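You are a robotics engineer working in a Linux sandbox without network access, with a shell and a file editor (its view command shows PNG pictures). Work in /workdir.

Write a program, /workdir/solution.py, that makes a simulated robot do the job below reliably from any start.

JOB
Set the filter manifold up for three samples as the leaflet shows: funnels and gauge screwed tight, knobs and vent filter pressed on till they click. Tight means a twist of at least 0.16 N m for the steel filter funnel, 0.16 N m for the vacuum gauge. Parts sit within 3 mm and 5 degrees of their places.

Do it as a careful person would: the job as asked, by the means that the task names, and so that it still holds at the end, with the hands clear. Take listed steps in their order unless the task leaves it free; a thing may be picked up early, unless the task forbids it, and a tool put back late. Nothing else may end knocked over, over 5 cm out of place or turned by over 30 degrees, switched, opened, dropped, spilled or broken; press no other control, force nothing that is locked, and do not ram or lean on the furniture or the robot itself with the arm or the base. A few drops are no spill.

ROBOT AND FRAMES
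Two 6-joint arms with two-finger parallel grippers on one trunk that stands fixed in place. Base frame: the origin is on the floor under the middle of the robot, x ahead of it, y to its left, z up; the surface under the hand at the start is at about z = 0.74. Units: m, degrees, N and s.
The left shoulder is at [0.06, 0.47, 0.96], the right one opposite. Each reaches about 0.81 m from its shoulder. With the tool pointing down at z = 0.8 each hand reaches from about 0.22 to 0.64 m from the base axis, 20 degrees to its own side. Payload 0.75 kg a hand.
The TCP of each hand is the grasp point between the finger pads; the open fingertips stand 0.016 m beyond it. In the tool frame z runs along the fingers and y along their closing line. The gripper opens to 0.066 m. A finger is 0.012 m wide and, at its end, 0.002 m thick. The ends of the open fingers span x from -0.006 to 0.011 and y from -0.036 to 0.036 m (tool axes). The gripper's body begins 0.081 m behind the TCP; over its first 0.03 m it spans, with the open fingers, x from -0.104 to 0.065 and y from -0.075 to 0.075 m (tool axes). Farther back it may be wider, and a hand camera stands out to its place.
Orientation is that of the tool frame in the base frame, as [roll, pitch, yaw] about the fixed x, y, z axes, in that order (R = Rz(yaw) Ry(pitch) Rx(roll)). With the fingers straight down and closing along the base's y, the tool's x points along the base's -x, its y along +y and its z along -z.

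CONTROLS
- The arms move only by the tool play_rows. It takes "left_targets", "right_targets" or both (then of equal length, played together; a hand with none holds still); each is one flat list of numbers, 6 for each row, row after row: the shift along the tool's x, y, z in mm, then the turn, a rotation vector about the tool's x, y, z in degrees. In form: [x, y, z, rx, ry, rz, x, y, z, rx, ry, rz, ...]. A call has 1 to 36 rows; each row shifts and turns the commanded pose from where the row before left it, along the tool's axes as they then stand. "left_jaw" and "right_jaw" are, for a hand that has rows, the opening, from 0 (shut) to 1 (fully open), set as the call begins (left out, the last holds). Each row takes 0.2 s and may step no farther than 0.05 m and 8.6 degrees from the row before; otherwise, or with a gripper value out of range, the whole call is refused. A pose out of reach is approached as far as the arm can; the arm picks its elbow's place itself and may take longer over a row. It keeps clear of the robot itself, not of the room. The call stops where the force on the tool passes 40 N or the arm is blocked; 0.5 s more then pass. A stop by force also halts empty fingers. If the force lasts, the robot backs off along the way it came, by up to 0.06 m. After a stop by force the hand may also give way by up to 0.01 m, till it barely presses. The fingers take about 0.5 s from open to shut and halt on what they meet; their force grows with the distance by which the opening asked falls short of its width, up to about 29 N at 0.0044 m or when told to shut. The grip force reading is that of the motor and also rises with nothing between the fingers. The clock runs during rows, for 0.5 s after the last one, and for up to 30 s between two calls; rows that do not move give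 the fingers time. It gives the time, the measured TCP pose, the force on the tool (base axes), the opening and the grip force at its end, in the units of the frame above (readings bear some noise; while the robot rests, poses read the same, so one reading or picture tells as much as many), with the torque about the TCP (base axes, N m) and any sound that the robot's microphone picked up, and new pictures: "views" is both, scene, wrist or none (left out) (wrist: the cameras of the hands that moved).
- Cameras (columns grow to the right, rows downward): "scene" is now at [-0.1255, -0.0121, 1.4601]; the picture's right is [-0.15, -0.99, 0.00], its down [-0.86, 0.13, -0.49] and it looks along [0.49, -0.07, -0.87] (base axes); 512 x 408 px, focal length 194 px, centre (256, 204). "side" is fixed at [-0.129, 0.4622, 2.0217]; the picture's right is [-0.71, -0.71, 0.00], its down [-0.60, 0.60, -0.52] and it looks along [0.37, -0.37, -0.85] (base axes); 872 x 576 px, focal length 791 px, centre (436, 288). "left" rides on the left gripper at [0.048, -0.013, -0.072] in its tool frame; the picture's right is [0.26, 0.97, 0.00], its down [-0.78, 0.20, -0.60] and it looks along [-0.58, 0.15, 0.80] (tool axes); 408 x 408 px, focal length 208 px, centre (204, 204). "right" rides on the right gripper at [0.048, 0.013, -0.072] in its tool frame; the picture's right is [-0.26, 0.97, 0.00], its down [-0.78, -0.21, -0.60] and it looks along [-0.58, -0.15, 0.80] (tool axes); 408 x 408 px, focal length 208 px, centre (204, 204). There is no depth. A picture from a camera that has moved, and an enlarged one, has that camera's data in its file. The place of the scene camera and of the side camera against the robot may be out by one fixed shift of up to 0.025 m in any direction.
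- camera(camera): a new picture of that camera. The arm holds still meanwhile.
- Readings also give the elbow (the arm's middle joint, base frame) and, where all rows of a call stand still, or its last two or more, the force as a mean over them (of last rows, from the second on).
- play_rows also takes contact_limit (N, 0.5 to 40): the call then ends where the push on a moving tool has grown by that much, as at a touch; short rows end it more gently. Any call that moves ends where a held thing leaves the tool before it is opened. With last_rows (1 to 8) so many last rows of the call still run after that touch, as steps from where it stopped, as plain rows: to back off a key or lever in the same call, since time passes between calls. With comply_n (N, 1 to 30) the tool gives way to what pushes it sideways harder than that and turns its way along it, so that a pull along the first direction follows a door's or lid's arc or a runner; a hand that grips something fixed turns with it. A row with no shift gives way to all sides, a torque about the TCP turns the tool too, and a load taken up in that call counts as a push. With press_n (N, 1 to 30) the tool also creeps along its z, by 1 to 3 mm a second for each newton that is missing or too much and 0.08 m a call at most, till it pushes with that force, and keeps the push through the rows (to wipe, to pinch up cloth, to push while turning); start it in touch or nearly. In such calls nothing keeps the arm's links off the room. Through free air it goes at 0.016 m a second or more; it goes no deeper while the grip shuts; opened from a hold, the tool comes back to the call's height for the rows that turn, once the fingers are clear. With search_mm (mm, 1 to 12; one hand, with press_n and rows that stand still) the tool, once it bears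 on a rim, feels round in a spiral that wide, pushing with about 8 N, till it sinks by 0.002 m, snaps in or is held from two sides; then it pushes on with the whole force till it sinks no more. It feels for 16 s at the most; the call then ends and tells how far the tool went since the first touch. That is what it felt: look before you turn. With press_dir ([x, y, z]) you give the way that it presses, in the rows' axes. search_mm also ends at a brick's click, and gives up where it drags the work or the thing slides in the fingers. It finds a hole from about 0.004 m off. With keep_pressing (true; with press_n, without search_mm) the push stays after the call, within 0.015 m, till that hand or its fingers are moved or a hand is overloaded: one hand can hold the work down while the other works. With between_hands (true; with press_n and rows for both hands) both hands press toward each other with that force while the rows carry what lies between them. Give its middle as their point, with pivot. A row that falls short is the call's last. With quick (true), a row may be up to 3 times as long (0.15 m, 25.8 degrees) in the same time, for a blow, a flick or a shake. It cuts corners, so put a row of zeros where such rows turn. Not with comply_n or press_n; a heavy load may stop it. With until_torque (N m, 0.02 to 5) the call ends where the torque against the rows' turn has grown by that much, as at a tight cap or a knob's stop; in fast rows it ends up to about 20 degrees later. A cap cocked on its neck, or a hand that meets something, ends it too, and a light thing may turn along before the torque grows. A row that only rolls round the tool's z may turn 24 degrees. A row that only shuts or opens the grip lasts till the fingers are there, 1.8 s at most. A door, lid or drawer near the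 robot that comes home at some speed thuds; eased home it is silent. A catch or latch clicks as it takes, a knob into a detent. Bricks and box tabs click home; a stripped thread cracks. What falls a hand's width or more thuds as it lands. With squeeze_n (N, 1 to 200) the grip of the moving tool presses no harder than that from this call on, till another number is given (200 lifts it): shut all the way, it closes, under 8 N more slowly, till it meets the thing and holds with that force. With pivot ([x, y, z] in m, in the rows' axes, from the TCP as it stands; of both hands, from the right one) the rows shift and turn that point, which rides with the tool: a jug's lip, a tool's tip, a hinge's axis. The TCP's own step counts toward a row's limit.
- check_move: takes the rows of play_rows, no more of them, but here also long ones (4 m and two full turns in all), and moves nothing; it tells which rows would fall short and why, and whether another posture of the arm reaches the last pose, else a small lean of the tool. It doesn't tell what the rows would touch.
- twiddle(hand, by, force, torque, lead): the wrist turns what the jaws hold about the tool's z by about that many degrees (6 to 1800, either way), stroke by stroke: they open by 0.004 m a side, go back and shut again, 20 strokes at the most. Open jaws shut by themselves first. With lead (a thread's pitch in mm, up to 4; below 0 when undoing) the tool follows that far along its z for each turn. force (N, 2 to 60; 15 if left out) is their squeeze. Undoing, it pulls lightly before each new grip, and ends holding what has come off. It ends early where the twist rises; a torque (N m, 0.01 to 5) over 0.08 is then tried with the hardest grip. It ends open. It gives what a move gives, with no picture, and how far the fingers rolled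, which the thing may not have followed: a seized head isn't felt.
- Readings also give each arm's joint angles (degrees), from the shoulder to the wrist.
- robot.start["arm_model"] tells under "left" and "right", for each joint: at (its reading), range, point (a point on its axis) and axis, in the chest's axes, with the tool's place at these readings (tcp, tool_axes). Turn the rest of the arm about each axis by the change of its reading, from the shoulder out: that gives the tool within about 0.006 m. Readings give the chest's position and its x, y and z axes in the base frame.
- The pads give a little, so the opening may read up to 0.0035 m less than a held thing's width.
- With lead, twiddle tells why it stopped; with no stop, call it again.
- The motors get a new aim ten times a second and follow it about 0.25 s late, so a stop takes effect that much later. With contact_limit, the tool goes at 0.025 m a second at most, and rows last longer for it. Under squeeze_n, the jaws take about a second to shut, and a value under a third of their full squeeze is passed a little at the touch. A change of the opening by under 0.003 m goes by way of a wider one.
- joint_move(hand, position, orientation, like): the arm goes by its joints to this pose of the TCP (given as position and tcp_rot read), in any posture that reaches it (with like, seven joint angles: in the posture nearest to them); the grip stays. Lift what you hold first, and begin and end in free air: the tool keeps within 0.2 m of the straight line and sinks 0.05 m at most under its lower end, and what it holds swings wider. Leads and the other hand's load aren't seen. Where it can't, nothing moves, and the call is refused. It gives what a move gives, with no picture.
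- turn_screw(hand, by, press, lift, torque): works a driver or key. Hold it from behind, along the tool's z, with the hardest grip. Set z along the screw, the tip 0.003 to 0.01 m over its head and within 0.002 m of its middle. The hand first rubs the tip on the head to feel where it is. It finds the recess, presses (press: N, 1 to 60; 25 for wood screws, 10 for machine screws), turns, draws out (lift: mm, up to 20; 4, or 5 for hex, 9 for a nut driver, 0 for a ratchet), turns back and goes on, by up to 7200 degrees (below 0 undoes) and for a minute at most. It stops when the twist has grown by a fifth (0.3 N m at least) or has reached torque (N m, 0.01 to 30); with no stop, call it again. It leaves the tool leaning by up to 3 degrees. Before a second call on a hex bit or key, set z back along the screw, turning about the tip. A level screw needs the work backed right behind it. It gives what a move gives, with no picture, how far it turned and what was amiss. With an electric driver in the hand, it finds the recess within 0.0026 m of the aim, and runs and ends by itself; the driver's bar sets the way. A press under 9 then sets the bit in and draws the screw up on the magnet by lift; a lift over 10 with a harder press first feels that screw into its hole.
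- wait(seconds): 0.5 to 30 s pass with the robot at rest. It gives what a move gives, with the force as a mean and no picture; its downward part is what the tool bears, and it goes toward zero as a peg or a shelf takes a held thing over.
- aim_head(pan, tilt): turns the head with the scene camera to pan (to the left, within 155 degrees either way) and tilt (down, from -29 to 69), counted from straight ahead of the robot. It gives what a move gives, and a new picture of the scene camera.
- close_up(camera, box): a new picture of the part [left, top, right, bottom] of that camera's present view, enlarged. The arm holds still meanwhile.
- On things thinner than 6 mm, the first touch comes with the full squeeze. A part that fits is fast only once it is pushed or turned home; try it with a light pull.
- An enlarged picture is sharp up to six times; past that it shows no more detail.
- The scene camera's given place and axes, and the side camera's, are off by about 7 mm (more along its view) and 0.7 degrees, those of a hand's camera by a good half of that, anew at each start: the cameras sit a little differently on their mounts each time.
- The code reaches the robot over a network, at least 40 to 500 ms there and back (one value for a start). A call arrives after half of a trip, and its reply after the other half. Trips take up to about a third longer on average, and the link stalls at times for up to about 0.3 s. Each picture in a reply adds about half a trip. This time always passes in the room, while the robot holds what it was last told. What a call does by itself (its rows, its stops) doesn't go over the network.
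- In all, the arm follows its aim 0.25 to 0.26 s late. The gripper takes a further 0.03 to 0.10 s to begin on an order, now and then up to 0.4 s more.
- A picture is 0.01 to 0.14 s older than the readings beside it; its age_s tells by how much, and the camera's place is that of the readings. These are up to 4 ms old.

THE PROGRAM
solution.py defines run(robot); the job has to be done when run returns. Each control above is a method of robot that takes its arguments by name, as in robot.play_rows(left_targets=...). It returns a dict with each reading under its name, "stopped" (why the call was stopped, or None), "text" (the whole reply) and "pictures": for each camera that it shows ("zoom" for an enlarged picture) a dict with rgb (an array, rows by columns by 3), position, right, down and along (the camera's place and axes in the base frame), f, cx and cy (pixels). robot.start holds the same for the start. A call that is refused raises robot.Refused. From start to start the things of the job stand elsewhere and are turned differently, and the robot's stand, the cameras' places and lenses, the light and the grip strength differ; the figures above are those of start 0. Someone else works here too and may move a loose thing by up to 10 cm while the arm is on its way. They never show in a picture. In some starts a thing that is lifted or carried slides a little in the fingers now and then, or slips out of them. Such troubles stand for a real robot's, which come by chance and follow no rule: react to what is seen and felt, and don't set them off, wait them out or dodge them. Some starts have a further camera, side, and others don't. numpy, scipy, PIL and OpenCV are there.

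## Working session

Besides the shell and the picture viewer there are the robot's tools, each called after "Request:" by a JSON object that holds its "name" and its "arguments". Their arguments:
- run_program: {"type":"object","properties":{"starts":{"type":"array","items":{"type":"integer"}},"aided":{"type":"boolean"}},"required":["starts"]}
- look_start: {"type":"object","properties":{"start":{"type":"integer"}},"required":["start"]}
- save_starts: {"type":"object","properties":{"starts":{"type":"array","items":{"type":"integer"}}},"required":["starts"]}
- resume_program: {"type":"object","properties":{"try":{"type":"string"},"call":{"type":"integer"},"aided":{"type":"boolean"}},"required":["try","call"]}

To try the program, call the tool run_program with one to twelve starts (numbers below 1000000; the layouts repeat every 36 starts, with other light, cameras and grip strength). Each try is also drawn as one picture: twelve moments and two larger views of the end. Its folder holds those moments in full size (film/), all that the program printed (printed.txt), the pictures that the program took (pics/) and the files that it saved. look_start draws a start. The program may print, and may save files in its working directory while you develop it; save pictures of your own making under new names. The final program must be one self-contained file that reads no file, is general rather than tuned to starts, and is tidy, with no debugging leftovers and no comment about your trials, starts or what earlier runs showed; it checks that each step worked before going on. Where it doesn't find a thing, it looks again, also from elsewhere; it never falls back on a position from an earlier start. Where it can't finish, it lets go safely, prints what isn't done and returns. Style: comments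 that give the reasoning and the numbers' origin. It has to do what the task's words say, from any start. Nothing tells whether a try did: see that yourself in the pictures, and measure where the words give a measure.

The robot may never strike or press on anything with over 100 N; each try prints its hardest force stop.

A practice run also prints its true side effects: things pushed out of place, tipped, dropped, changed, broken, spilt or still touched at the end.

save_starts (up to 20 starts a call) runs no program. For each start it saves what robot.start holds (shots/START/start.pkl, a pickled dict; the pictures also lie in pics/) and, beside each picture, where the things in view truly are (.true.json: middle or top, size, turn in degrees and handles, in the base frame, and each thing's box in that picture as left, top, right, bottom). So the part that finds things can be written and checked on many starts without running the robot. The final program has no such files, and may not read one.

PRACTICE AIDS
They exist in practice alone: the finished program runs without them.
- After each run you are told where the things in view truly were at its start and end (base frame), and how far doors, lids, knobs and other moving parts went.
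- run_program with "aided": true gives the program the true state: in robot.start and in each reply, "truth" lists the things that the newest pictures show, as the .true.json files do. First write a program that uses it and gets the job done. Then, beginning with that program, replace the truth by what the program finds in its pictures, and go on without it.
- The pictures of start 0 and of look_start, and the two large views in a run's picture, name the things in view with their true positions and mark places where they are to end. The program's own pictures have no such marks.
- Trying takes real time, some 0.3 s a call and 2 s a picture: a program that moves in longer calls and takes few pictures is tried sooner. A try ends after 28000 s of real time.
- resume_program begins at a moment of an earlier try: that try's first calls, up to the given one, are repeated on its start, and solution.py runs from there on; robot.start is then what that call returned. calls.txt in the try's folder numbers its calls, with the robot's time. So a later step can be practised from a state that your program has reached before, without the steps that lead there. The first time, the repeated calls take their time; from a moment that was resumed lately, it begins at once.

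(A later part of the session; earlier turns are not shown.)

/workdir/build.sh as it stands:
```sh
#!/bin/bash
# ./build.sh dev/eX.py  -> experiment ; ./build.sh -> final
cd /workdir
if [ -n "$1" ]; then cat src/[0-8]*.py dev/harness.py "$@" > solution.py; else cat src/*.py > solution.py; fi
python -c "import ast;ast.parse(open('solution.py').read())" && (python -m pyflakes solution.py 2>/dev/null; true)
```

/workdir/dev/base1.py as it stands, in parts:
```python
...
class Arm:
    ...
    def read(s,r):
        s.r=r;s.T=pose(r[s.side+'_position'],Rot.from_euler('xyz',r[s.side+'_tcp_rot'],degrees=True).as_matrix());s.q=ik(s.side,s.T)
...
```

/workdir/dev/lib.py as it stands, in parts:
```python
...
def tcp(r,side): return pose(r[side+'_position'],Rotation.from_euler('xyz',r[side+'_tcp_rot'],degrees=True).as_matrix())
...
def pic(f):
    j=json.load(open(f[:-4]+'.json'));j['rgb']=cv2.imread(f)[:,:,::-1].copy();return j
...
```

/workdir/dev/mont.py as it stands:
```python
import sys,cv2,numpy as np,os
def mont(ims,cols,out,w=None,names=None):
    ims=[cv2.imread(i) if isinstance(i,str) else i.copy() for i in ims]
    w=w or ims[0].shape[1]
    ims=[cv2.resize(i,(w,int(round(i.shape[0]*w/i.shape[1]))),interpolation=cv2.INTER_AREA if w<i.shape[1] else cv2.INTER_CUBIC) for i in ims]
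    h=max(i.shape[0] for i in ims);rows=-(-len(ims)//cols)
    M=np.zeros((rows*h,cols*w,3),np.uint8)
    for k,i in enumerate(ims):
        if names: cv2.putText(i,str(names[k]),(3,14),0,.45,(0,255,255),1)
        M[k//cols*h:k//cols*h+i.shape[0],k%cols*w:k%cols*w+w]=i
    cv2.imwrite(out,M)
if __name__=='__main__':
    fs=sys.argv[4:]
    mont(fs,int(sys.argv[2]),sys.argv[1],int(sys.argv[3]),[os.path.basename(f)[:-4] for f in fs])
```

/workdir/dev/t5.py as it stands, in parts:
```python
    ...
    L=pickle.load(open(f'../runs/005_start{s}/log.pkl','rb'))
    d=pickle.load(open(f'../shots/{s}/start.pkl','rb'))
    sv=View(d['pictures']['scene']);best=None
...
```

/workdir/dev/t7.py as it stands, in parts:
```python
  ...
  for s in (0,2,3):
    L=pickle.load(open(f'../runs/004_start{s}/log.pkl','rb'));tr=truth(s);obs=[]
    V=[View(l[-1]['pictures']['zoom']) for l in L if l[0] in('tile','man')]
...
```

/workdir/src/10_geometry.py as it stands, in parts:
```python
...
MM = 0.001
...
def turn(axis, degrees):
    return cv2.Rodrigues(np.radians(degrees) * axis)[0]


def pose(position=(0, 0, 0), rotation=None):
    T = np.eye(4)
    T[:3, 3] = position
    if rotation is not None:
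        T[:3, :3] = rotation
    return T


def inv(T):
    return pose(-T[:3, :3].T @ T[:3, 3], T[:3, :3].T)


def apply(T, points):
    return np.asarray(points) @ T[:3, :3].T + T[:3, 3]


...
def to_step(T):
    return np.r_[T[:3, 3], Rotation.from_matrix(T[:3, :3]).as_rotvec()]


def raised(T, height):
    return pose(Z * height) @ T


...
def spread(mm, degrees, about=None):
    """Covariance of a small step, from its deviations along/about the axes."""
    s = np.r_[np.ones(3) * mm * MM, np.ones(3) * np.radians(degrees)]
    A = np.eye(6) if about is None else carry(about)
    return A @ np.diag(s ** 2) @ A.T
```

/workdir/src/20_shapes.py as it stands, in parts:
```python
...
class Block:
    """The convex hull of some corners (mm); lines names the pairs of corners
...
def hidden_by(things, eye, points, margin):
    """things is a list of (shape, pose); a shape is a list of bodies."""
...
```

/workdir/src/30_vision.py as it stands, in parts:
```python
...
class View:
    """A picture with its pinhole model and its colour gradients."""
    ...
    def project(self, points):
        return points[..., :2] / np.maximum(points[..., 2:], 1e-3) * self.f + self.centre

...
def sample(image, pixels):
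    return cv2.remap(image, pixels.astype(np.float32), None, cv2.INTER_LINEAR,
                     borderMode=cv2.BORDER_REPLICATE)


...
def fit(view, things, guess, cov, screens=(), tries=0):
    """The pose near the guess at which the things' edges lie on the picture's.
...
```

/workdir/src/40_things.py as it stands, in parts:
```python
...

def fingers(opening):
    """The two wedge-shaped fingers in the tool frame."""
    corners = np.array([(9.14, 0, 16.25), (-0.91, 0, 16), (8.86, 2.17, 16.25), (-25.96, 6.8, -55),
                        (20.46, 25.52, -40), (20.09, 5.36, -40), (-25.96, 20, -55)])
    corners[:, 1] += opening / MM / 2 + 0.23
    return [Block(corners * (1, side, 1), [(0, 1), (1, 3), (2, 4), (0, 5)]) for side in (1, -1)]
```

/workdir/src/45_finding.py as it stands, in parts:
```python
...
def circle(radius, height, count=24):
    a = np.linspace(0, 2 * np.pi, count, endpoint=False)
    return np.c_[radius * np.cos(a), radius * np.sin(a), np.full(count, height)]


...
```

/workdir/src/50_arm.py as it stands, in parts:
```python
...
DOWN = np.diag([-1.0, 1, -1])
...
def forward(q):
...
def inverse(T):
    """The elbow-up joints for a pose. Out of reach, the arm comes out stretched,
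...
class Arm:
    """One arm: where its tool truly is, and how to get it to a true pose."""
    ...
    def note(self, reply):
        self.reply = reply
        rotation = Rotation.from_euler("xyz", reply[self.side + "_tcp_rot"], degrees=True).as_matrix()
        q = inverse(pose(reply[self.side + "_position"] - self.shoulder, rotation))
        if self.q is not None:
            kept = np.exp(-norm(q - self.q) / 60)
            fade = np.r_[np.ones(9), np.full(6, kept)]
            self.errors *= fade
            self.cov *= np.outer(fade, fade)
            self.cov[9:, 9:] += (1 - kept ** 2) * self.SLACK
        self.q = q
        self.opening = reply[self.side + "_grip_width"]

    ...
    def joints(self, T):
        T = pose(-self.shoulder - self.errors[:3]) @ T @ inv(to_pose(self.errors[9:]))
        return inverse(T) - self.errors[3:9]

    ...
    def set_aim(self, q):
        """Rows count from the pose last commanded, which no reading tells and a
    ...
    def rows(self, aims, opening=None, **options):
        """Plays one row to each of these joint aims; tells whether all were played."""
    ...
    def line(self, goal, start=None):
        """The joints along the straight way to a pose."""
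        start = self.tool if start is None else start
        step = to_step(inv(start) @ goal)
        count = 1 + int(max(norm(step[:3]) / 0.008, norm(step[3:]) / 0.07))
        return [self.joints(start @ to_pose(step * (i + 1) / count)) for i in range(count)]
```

```bash
cd /workdir; grep -v '^$' runs/008_start0/printed.txt | tr -s ' ' | cut -c1-230
```

```text
down 4 d [-0.01 1.45 2.49 0.07 -5.42 -0.44] miss [-0.07 0.31 -0.26 0.29 0.05 -0.37] e [ 0.03 0.41 -0.26 0.04 0.45 0.08] mm [ 0.8 0.9 -0.9] [0.7, 0.1, 1.0]
fix0 6 d [ 0.02 0.28 1.06 -0.29 -1.44 0.32] miss [ 0.01 0.3 -0.33 -0. 0.25 0.21] e [-0.13 0.65 -0.54 0.25 0.69 -0.24] mm [ 0.65 0.36 -0.5 ] [0.3, 0.7, 1.3]
fix1 7 d [-0.01 -0.3 0.33 0. -0.25 -0.21] miss [ 0.02 0.13 0.5 -0.1 -0.59 0.16] e [ 0.09 1.43 0.02 -0.01 0.05 0.31] mm [-0.65 -0.54 -3.3 ] [3.6, 2.1, -0.9]
fix2 9 d [-0.02 -0.13 -0.5 0.1 0.59 -0.16] miss [-0.06 -0.15 0.24 -0.01 0.13 -0.36] e [ 0.07 1.25 1.24 -0.04 -0.27 -0.08] mm [-1.35 -1.14 -0.1 ] [-0.7, -0.1, -2.1]
in 10 d [ 0.06 0.76 0.55 0.01 -1.53 0.36] miss [ 0.01 -0.13 0.14 -0.05 -0.11 0.03] e [-0.26 0.47 0.06 0.02 0.07 -0.25] mm [-0.25 -0.24 0.2 ] [0.3, 0.0, -0.3]
up 13 d [ 0.04 -2.93 -5.19 0.05 8.21 0.02] miss [ 0.04 0.08 0.08 -0.23 -0.17 0. ] e [-0.23 1.37 1.27 -0.28 -0.46 -0.23] mm [ 0.4 -0.4 -1. ] [0.3, -0.5, -3.1]
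down 15 d [-0.04 1.77 3.38 0.23 -5.14 -0. ] miss [ 0.02 -0.14 0.18 -0.24 -0.04 0.11] e [ 0.25 0.35 0.21 -0.48 0.04 -0.01] mm [-0.4 -0.9 0.1] [0.7, -1.0, 1.3]
fix0 17 d [-0.07 0.93 0.34 0.24 -1.26 -0.16] miss [ 0. -0.02 -0.18 0.14 0.25 0.15] e [ 0.25 0.36 0. -0.28 0.3 0.14] mm [-0.08 0.49 1. ] [-0.6, -0.2, 1.0]
fix1 18 d [-0. 0.02 0.18 -0.14 -0.25 -0.15] miss [ 0.03 0. 0.02 -0.53 -0.12 0.14] e [ 0.05 0.5 0.06 -0.29 0.13 0.25] mm [ 0.92 -1.21 -0.1 ] [-0.2, 0.8, 0.7]
fix2 20 d [-0.03 -0. -0.02 0.53 0.12 -0.14] miss [-0.04 -0.02 -0.24 0.28 0.58 -0.25] e [ 0.21 0.86 0.83 -0.03 0.15 -0.02] mm [-0.88 0.29 1.3 ] [-2.4, -1.2, -1.0]
in 21 d [ 0.04 0.63 1.03 -0.28 -1.97 0.25] miss [ 0.03 -0.01 -0.09 0.34 0.29 -0.11] e [-0.2 0.35 -0.04 0.16 0.44 -0.36] mm [-0.98 0.99 0.5 ] [-0.3, 0.9, 1.5]
down 25 d [ 0.07 -0.09 3.83 -0.01 -4.87 0.27] miss [ 0.04 0.71 0.08 0.01 -0.09 -0.06] e [-0.16 1.89 0.06 0.04 0.29 -0.4 ] mm [-0.6 -0. -7.2] [4.8, 3.6, 0.3]
fix0 27 d [ 0.09 -0.64 1.32 -0.01 -1.39 0.19] miss [-0.08 0.4 -0.04 0.01 0.21 0.32] e [-0.26 2.13 -0. 0.04 0.52 -0.07] mm [-0.03 -1.12 -3.6 ] [3.6, 2.8, 0.5]
fix1 28 d [ 0.08 -0.4 0.04 -0.01 -0.21 -0.32] miss [ 0.03 0.18 0.05 0.07 -0.16 0.23] e [-0.21 2.23 0.06 0.11 0.31 0.26] mm [-0.23 0.58 -2. ] [3.5, 3.6, 0.1]
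fix2 30 d [-0.03 -0.18 -0.05 -0.07 0.16 -0.23] miss [ 0. -0.19 -0.71 -0.01 0.33 0.2 ] e [0.22 2. 0.42 0.11 0.36 0.41] mm [1.17 1.18 5.5 ] [-1.1, -1.3, -1.4]
in 32 d [-0. 0.38 1.9 0.01 -1.71 -0.2 ] miss [ 0.01 0.01 0.98 0.07 -0.78 -0.3 ] e [ 0.03 0.37 1.02 0.05 -0.43 0.08] mm [-1.13 -0.62 -5.2 ] [-2.3, -3.0, 0.0]
up 34 d [-0.15 -0.22 -9.39 -0.07 9.4 0.16] miss [-0.05 0.25 0.46 -0.14 -0.43 -0.06] e [ 0.17 0.62 1.03 -0.03 -0.13 -0.2 ] mm [ 0.7 -0.7 -4.8] [-4.5, -4.0, -1.2]
down 36 d [ 0.05 -0.3 5.35 0.14 -5.34 0.06] miss [-0.04 0.05 -0.83 -0.07 0.57 -0.04] e [-0.25 2.09 -0.01 -0.14 0.3 -0.22] mm [1.2 0.3 3.9] [4.2, 5.1, 1.1]
fix0 38 d [-0.02 1.01 0.43 0.07 -1.23 -0.02] miss [ 0.01 -0.13 0.08 0.07 -0.17 0.01] e [ 0.09 0.44 0.24 -0.06 0.02 0.08] mm [-0.01 0.51 0.8 ] [0.2, 1.1, 1.7]
fix1 40 d [-0.01 0.13 -0.08 -0.07 0.17 -0.01] miss [0.01 0.14 0.05 0.07 0.02 0.01] e [ 0.07 0.61 0.98 0.07 -0.02 0.02] mm [-0.51 0.01 -1.6 ] [-2.0, -1.6, 0.6]
fix2 41 d [-0.01 -0.14 -0.05 -0.07 -0.02 -0.01] miss [ 0.02 -0.12 0.08 -0. -0.24 0.02] e [ 0.08 1.96 1.05 0.05 -0.2 0.03] mm [0.29 0.61 0.7 ] [0.1, 0.2, -2.0]
in 43 d [-0.02 0.28 1.16 0. -1.15 -0.02] miss [-0.03 -0.19 0.54 -0.07 -0.28 -0.03] e [ 0.12 0.39 0.77 -0.08 -0.38 0.09] mm [-0.31 -1.09 -1. ] [0.7, 1.0, 1.3]
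down 47 d [-0.03 1.51 3.86 -0.1 -6.45 0.41] miss [ 0.04 -0.17 -0.68 -0.14 0.44 0.2 ] e [ 0.18 0.26 -0.03 -0.08 0.12 -0.01] mm [ 2.1 -1.4 4. ] [0.4, 0.4, 1.2]
fix0 49 d [-0.65 0.95 1.61 0.14 -2.15 -0.81] miss [ 0.3 -0.01 -0.04 -0.15 -0.14 0.47] e [ 0.5 0.28 0.08 -0.22 -0.11 0.6 ] mm [1.11 0.53 0.2 ] [1.0, 0.1, 1.7]
fix1 50 d [-0.3 0.01 0.04 0.15 0.14 -0.47] miss [-0.15 -0.04 -0.07 0.11 -0.07 -0.21] e [ 0.29 0.91 0.01 -0.08 -0.09 0.3 ] mm [ 0.41 -0.67 0.5 ] [2.5, -0.5, 0.2]
fix2 52 d [ 0.15 0.04 0.07 -0.11 0.07 0.21] miss [-0.18 0.04 0.26 0.2 -0.21 -0.17] e [-0.42 0.32 0.29 0.15 -0.29 -0.23] mm [-0.89 0.23 -1.4 ] [1.3, -1.2, 0.0]
in 53 d [ 0.18 0.79 0.62 -0.2 -1.51 0.17] miss [ 0.63 -0.1 -0.19 -0.26 0.27 0.26] e [ 0.24 0.22 0.05 -0.15 0.19 0.07] mm [1.31 1.83 1.3 ] [0.2, -1.0, 0.9]
up 56 d [-0.02 -4. -5.42 0.26 9.43 0.35] miss [ 0.13 -1.21 0.11 -0.3 -0.08 0.24] e [ 0.44 0.78 1.14 -0.4 -0.32 0.26] mm [-0.5 -0.1 5.2] [0.3, 0.3, -1.7]
down 58 d [-0.13 3.7 3.68 0.3 -6.2 -0.24] miss [-0.23 -0.07 -0.22 0.16 0.03 -0.1 ] e [ 0.18 0.16 -0.13 -0.18 0.17 0.25] mm [ 0.8 -1.1 1.4] [0.7, 0.5, 0.8]
fix0 60 d [ 0.12 0.65 1.36 -0.16 -1.75 -0.01] miss [-0.19 -0.33 0.3 0.16 -0.23 -0.07] e [-0.07 -0.15 0.21 0.06 -0.07 0.18] mm [-0.85 0.02 0.2 ] [1.0, 1.1, 1.2]
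fix1 61 d [ 0.19 0.33 -0.3 -0.16 0.23 0.07] miss [-0.15 0.29 -0.14 0.15 0.04 -0.12] e [-0.18 0.2 0.98 0.18 -0.27 0.09] mm [ 0.35 -0.48 -0.7 ] [-1.1, 0.0, -0.3]
fix2 62 d [ 0.15 -0.29 0.14 -0.15 -0.04 0.12] miss [-0.09 0.24 -0.16 0.09 0.19 -0.03] e [-0.24 1.26 -0.01 0.24 0.17 0.09] mm [ 0.05 -0.18 -0.4 ] [1.7, -1.8, -0.2]
in 64 d [ 0.09 0.59 1.05 -0.09 -1.91 0.03] miss [ 0.17 -0.05 0.05 -0.2 -0.1 -0.03] e [-0.06 0.09 0.07 0.02 0.04 0.06] mm [0.15 0.12 0. ] [0.9, -0.4, 0.5]
real 47 cpu 1 robot 75.0 calls 45
```

```bash
cd /workdir; cat > dev/e2.py <<'E'
def experiment(robot):
    a=Arm(robot,'right');rng=np.random.default_rng(0)
    G=pose((.44,-.2,.98),turn(Z,90)@DOWN);a.set_aim(a.joints(G));q0=a.aim.copy()
    sg=np.array([1,1,1,1,-1,1])
    for k in list(range(1,21))+list(range(19,-16,-1))+list(range(-14,11)):
        a.rows([q0+sg*k*.1]);DATA.append(('st',k,a.q-q0,a.reply['right_wrist_force']))
    for L,n in ((.004,1),(.004,2),(.004,6),(.008,1),(.008,2),(.008,4),(.008,10),(.016,1),(.016,2),(.016,4)):
        a.set_aim(a.joints(G))
        for i in range(5):
            a.rows([a.joints(raised(G,-.015-L*(i+(k+1)/n))) for k in range(n)]);DATA.append(('d',(L,n),a.q-a.aim,(forward(a.q)-forward(a.aim))[:3,3]))
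E
./build.sh dev/e2.py; python dev/mont.py v/a.png 4 450 $(ls runs/008_start0/pics/*_left.png | grep -v 000_)
```

```text
(no output)
```

Request:
{"name": "run_program", "arguments": {"starts": [0], "aided": true}}

```text
start 0: the program ran to its end; ended at 137 s after 141 calls; force stops 0; side effects: none; picture: runs/009_start0/film.png
truly, at the start (base frame, m): steel filter support middle [0.275, 0.211, 0.746], turned -34.0 degrees; green membrane holder middle [0.662, 0.197, 0.745], turned -72.0 degrees; red seal ring middle [0.367, -0.732, 0.745], turned 32.0 degrees; funnel lid middle [0.607, -0.482, 0.753], turned 47.0 degrees; steel filter support middle [0.481, 0.147, 0.746], turned 177.0 degrees; green membrane holder middle [0.4, 0.077, 0.745], turned 55.0 degrees; red seal ring middle [0.495, -0.544, 0.745], turned -91.0 degrees; funnel lid middle [0.405, -0.517, 0.753], turned -106.0 degrees; steel filter support middle [0.307, 0.084, 0.746], turned 161.0 degrees; green membrane holder middle [0.394, 0.323, 0.745], turned -69.0 degrees; red seal ring middle [0.311, -0.456, 0.745], turned -10.0 degrees; funnel lid middle [0.59, -0.621, 0.753], turned 6.0 degrees; steel filter funnel middle [0.572, 0.067, 0.786], turned -180.0 degrees; yellow valve knob middle [0.461, -0.697, 0.749], turned 86.0 degrees; steel filter funnel middle [0.57, -0.108, 0.786], turned -124.0 degrees; yellow valve knob middle [0.332, -0.374, 0.749], turned -93.0 degrees
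truly, at the end (base frame, m): steel filter support middle [0.275, 0.211, 0.746], turned -34.0 degrees; green membrane holder middle [0.662, 0.197, 0.745], turned -72.0 degrees; red seal ring middle [0.367, -0.732, 0.745], turned 32.0 degrees; funnel lid middle [0.607, -0.482, 0.753], turned 47.0 degrees; steel filter support middle [0.481, 0.147, 0.746], turned 177.0 degrees; green membrane holder middle [0.4, 0.077, 0.745], turned 55.0 degrees; red seal ring middle [0.495, -0.544, 0.745], turned -91.0 degrees; funnel lid middle [0.405, -0.517, 0.753], turned -106.0 degrees; steel filter support middle [0.307, 0.084, 0.746], turned 161.0 degrees; green membrane holder middle [0.394, 0.323, 0.745], turned -69.0 degrees; red seal ring middle [0.311, -0.456, 0.745], turned -10.0 degrees; funnel lid middle [0.59, -0.621, 0.753], turned 6.0 degrees; steel filter funnel middle [0.572, 0.067, 0.786], turned -180.0 degrees; yellow valve knob middle [0.461, -0.697, 0.749], turned 86.0 degrees; steel filter funnel middle [0.57, -0.108, 0.786], turned -124.0 degrees; yellow valve knob middle [0.332, -0.374, 0.749], turned -93.0 degrees
```

```bash
cd /workdir/dev; python -c "import matplotlib; print(matplotlib.__version__)"; cat > t15.py <<'E'
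from lib import *
L,D=pickle.load(open('../runs/009_start0/log.pkl','rb'))
S=[d for d in D if d[0]=='st'];im=np.full((300,1800,3),255,np.uint8)
for j in range(6):
    sg=-1 if j==4 else 1
    P=np.array([(j*300+130+d[1]*6,170-d[2][j]*sg*60) for d in S]).astype(np.int32)
    cv2.line(im,(j*300+10,290),(j*300+290,10),(200,200,200));cv2.polylines(im,[P],False,(0,0,200))
    for p in P: cv2.circle(im,tuple(map(int,p)),2,(0,0,0),-1)
cv2.imwrite('../v/a.png',np.vstack([cv2.imread('../v/a.png'),im]))
S=[d for d in D if d[0]=='d']
for i in range(0,len(S),5):
    print(S[i][1],'e',np.mean([s[2] for s in S[i+1:i+5]],0).round(2),'sd',np.std([s[2] for s in S[i+1:i+5]],0).round(2),' '.join(str((s[3]*1e3).round(1)) for s in S[i:i+5]))
E
python t15.py | tr -s ' '
```

```text
(0.004, 1) e [ 0.21 0.8 -0.23 -0.06 0.46 0.38] sd [0. 0.14 0.12 0.02 0.13 0.06] [-0.3 1.8 -5.1] [-1.2 1. -6.3] [-1.4 0.9 -5.3] [-1.5 0.7 -5.5] [-1.7 0.6 -4. ]
(0.004, 2) e [ 0.18 0.75 0.01 -0.05 0.19 0.29] sd [0.02 0.18 0.1 0.02 0.04 0.02] [ -2.8 -0.2 -12.5] [-1.8 0.5 -8.8] [-1.4 0.6 -6.2] [-1. 0.8 -5. ] [-1.6 0.2 -4.7]
(0.004, 6) e [ 0.12 0.79 -0.09 -0.08 0.19 0.24] sd [0.02 0.15 0.16 0.04 0.09 0.03] [-1. 0.3 -9.1] [-0.3 0.8 -6.6] [-0.7 0.4 -5.9] [-0.6 0.4 -5.9] [-1.4 -0.1 -5.4]
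(0.008, 1) e [ 0.11 0.55 -0.04 -0.09 0.31 0.23] sd [0.01 0.14 0.13 0.03 0.07 0.01] [-1.8 -0.3 -9.2] [-1.3 -0.1 -6.4] [-1.6 -0.3 -4.1] [-1.4 -0.2 -3.8] [-0.7 -0.1 -2.9]
(0.008, 2) e [ 0.1 0.63 -0.11 -0.12 0.26 0.23] sd [0.01 0.15 0.22 0.02 0.11 0.02] [-1.2 -0.2 -9.8] [-0.3 0.4 -5.6] [-1.6 -0.5 -5. ] [-1. -0.2 -4.3] [-0.3 0.2 -3.5]
(0.008, 4) e [ 0.07 0.59 -0.15 -0.1 0.34 0.2 ] sd [0.01 0.12 0.06 0.03 0.08 0.01] [-0.9 0.1 -8.5] [-0.5 -0.1 -5.7] [-0.6 -0.2 -3.9] [-1.1 -0.3 -3.5] [-0.6 -0.2 -2.9]
(0.008, 10) e [ 0.07 0.65 -0.05 -0.12 0.22 0.2 ] sd [0.02 0.15 0.11 0. 0.05 0.03] [-1.3 -0.4 -9.7] [-1.4 -0.5 -7.6] [-0. -0.1 -4.4] [-0.8 -0.5 -3.5] [-0.7 -0.3 -4.6]
(0.016, 1) e [ 0.02 0.73 -0.58 -0.09 0.58 0.15] sd [0.04 0.04 0.1 0.03 0.07 0.04] [-0.5 -0.2 -5.2] [ 0.1 0.4 -3.1] [ 0.4 0.1 -3. ] [ 0.8 0.1 -2.8] [-0. -0.5 -3.5]
(0.016, 2) e [ 0.02 0.46 0.03 -0.12 0.22 0.16] sd [0.01 0.07 0.16 0. 0.1 0.01] [-1.1 -0.8 -7.2] [-1. -1. -4.2] [-0.7 -0.6 -3.2] [-1.4 -1.4 -4. ] [-0.6 -0.8 -3.9]
(0.016, 4) e [ 0.01 0.41 0.17 -0.13 0.15 0.15] sd [0.03 0.12 0.12 0.01 0.1 0.02] [-0.6 -0.6 -6.7] [-2. -1.6 -3.5] [-0.9 -1. -4.9] [-1.5 -1.5 -4. ] [-0.6 -1.3 -4.2]Traceback (most recent call last):
  File "<string>", line 1, in <module>
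    import matplotlib; print(matplotlib.__version__)
    ^^^^^^^^^^^^^^^^^
ModuleNotFoundError: No module named 'matplotlib'
```

View /workdir/v/a.png

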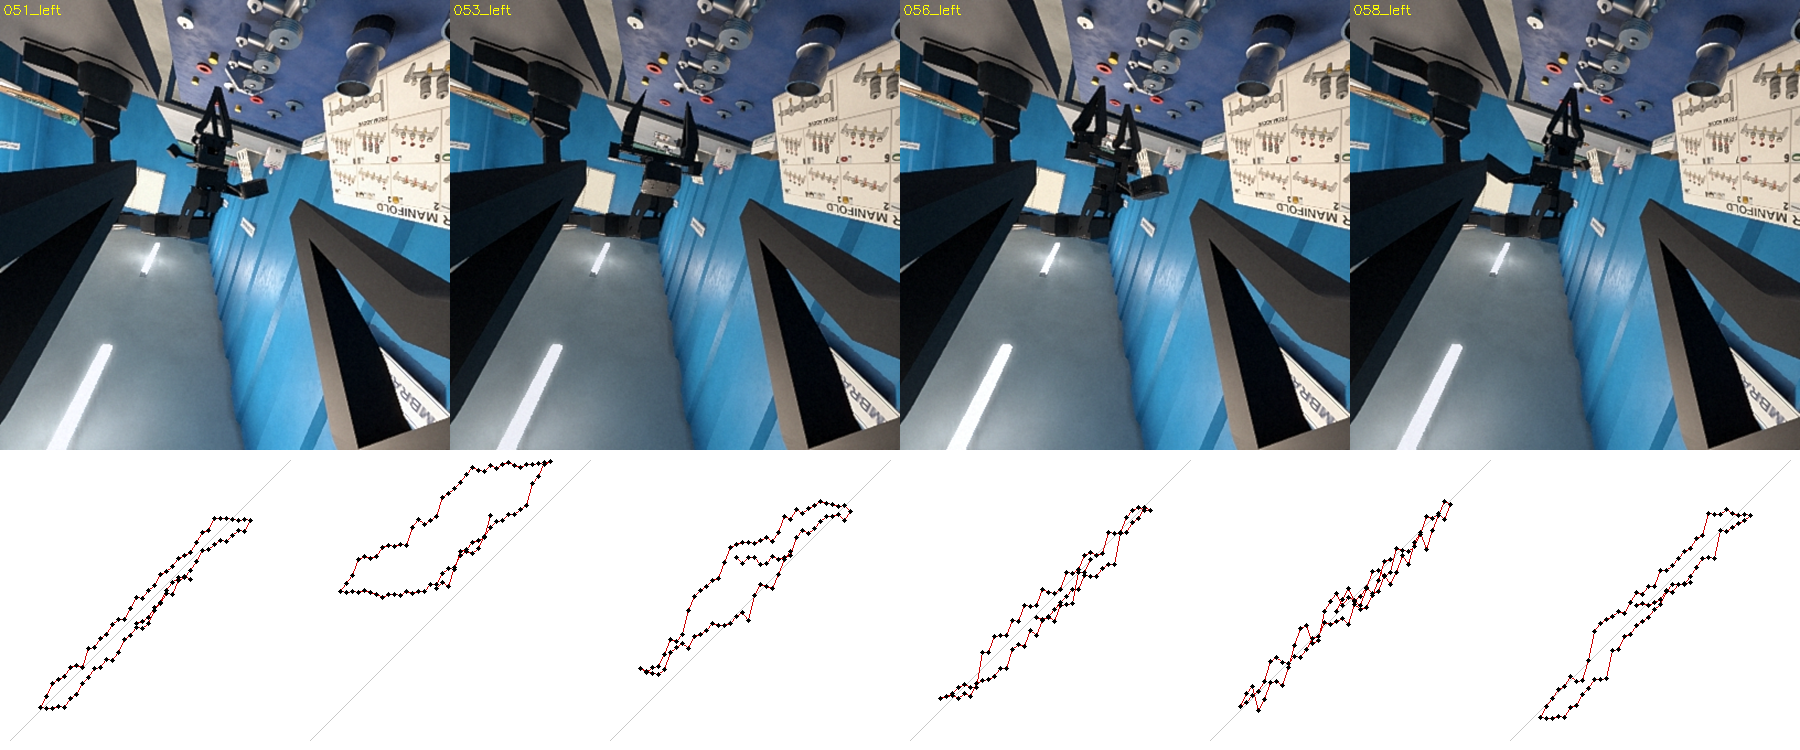

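```bash
cd /workdir/dev; cat > t15.py <<'E'
from lib import *
L,D=pickle.load(open('../runs/009_start0/log.pkl','rb'))
S=[d for d in D if d[0]=='st'];im=np.full((300,1800,3),255,np.uint8)
Q=np.array([np.delete(l[2]['right_joint angles'],2) for l in L]);T=[pose(-np.array([.06,-.47,.96]))@tcp(l[2],'right') for l in L]
R=np.array([np.r_[t[:3,3]-forward(q)[:3,3],to_step(t@inv(forward(q)))[3:]]*U for t,q in zip(T,Q)]);print(R.mean(0),R.std(0))
q0=inverse(pose((.38,.27,.02),turn(Z,90)@DOWN))
for j in range(6):
    sg=-1 if j==4 else 1
    P=np.array([(j*300+130+d[1]*6,170-(q[j]-q0[j])*sg*60) for d,q in zip(S,Q[1:])]).astype(np.int32)
    cv2.line(im,(j*300+10,290),(j*300+290,10),(200,200,200));cv2.polylines(im,[P],False,(0,0,200))
    for p in P: cv2.circle(im,tuple(map(int,p)),2,(0,0,0),-1)
L8,D8=pickle.load(open('../runs/008_start0/log.pkl','rb'))
ims=[]
for f,d in zip(sorted(glob.glob('../runs/008_start0/pics/*_left.png'))[1:],[d for d in D8 if d[0]=='pic']):
    v=View(pic(f));G=inv(v.told)@d[1];e=inv(G)[:3,3];ax=X if abs(e[1])>abs(e[0]) else Y
    g=np.mgrid[-250:50:.5,-150:150:.5];P=g[0][...,None]*Z+g[1][...,None]*ax
    o=sample(v.rgb,v.project(apply(G,P*MM)))[:,:,::-1];o=(255*(o/255.)**.55).astype(np.uint8).copy()
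    o[::100]=o[:,::100]=(0,0,255);ims.append(cv2.resize(o,(450,450),interpolation=cv2.INTER_AREA))
cv2.imwrite('../v/a.png',np.vstack([np.hstack(ims),im]))
E=[d for d in D8 if d[0]!='pic'];Q8=[np.delete(l[2]['right_joint angles'],2) for l in L8 if l[0]=='play_rows']
for d,q in list(zip(E,Q8))[11:22]: print(d[0],(d[2]-d[1]).round(1),(q-(d[2]+d[4])+d[5]).round(2))
E
python t15.py | tr -s ' '
```

```text
[ 0.0088 0.0914 -0.0504 0.0454 -0.0064 -0.0371] [0.2647 0.2595 0.2808 0.0461 0.0554 0.0474]
down [ 0.1 -0.1 3.8 -0. -4.9 0.3] [-0.15 1.93 0.03 0.03 0.28 -0.49]
fix0 [ 0.1 -0.6 1.3 -0. -1.4 0.2] [-0.25 2.1 -0.01 0.03 0.59 -0.07]
fix1 [ 0.1 -0.4 0. -0. -0.2 -0.3] [-0.22 2.23 -0.05 0.14 0.35 0.25]
fix2 [-0. -0.2 -0. -0.1 0.2 -0.2] [0.24 2.07 0.37 0.02 0.51 0.43]
in [-0. 0.4 1.9 0. -1.7 -0.2] [ 0.04 0.35 1. 0.08 -0.4 -0.01]
up [-0.1 -0.2 -9.4 -0.1 9.4 0.2] [ 0.18 0.67 0.82 -0.09 0.03 -0.28]
down [ 0.1 -0.3 5.4 0.1 -5.3 0.1] [-0.26 2.09 -0.13 -0.27 0.32 -0.23]
fix0 [-0. 1. 0.4 0.1 -1.2 -0. ] [ 0.09 0.46 0.31 -0.12 -0.06 0.08]
fix1 [-0. 0.1 -0.1 -0.1 0.2 -0. ] [ 0.07 0.55 1.08 0.1 -0.09 0.03]
fix2 [-0. -0.1 -0. -0.1 -0. -0. ] [ 0.07 1.97 0.92 -0.04 -0. 0.02]
in [-0. 0.3 1.2 0. -1.2 -0. ] [ 0.16 0.41 0.64 -0.11 -0.34 0.13]
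```

View /workdir/v/a.png

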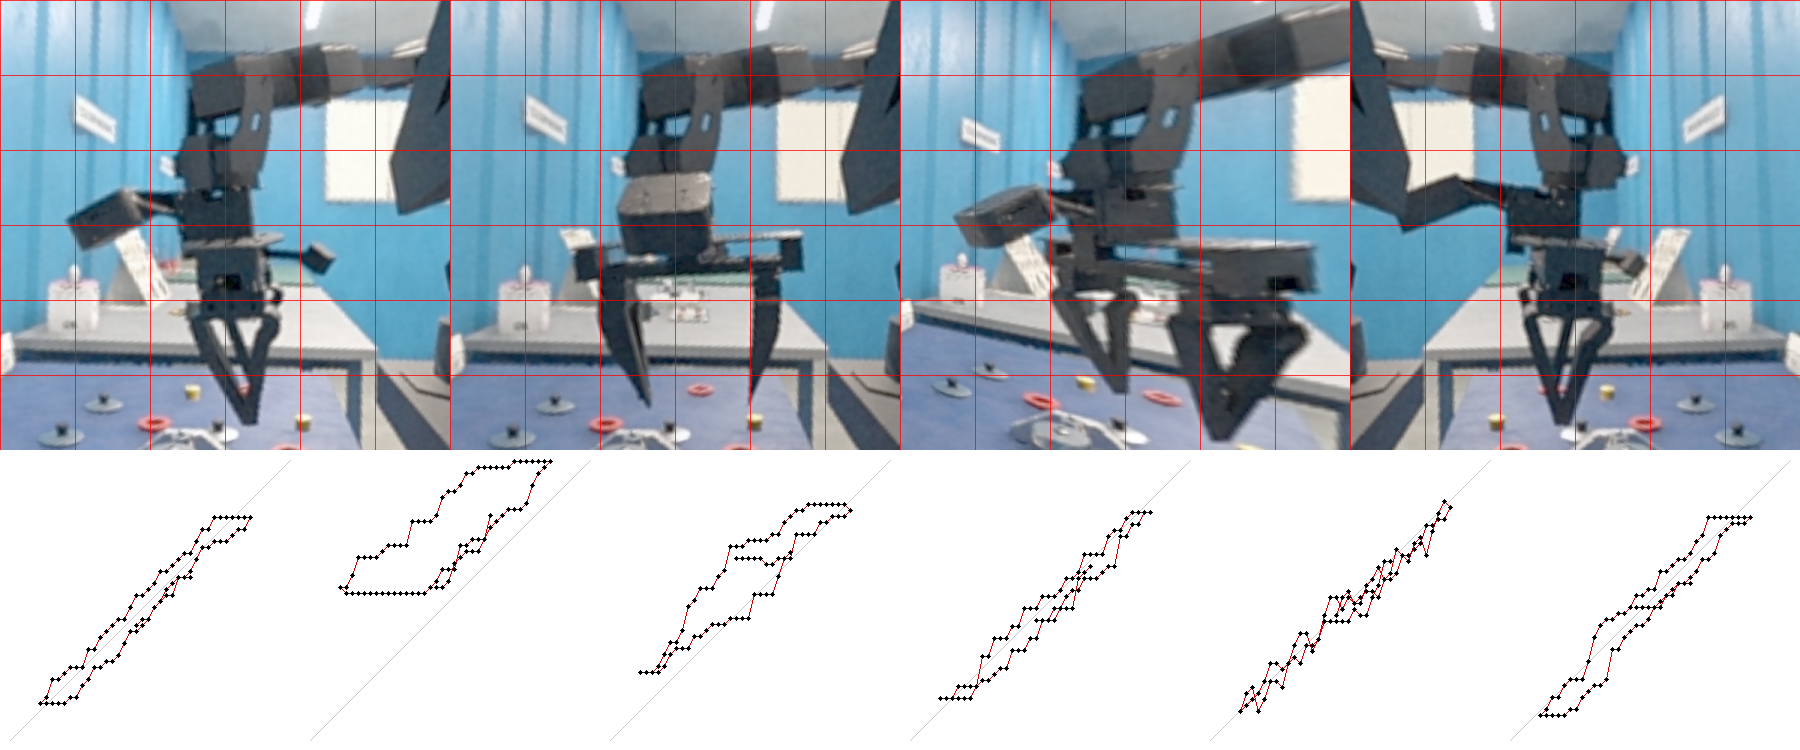

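```bash
cd /workdir/dev; cat > t16.py <<'E'
from lib import *
ims=[]
class R: pass
for s in (0,2,3):
    R.start=pickle.load(open(f'../shots/{s}/start.pkl','rb'))
    for side in ('right','left'):
        a=Arm(R,side);C=fit(View(R.start['pictures'][side]),[(fingers(.066),I)],inv(a.mount),spread(3.5,.3,a.mount),tries=60).T
        print(s,side,inv(C)[:3,3]*1e3)
        for l in pickle.load(open(f'../runs/004_start{s}/log.pkl','rb')):
            if l[0]=='jaw' and l[1]==side:
                w=l[-1][side+'_grip_width'];v=View(l[-1]['pictures'][side])
                g=np.mgrid[:408,:408];P=np.c_[(g[1].ravel()-203.5)/v.f,(g[0].ravel()-203.5)/v.f,np.ones(408*408)]*.2
                m=hidden_by([(fingers(w),C)],np.zeros(3),P,0).reshape(408,408).astype(np.uint8)
                im=(255*(v.rgb[:,:,::-1]/255.)**.6).astype(np.uint8).copy();cv2.drawContours(im,cv2.findContours(m,1,1)[0],-1,(0,255,0));cv2.putText(im,'%.0f'%(w*1e3),(5,20),0,.7,(0,255,255));ims.append(im)
mont(ims,6,'../v/a.png',300)
E
cd ..; python - <<'E'
s=open('src/40_things.py').read()
i=s.index('def fingers')
s=s[:i]+'''def fingers(opening):
    """The two wedge-shaped fingers in the tool frame, each with its wider root."""
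    wedge = [(9.14, 0, 16.25), (-0.91, 0, 16), (8.86, 2.17, 16.25), (-25.96, 6.8, -55),
             (20.46, 25.52, -40), (20.09, 5.36, -40), (-25.96, 20, -55)]
    root = [(x, y, z) for y in (6.5, 28) for x, z in ((20, -40), (27, -48), (27, -56), (-26, -56))]
    out = Y * (opening / MM / 2 + 0.23)
    return [Block((corners + out) * (1, side, 1), lines) for side in (1, -1)
            for corners, lines in ((wedge, [(0, 1), (1, 3), (2, 4), (0, 5)]), (root, []))]

'''
open('src/40_things.py','w').write(s)
E
cd dev; python t16.py
```

```text
0 right [ 42.3987  18.7872 -63.7752]
0 left [ 48.6119  -9.1399 -68.1203]
2 right [ 51.0924  10.9093 -72.3205]
2 left [ 48.7142  -7.2762 -69.9205]
3 right [ 51.9327  11.5477 -71.5366]
3 left [ 52.8473 -11.0169 -74.1747]
```

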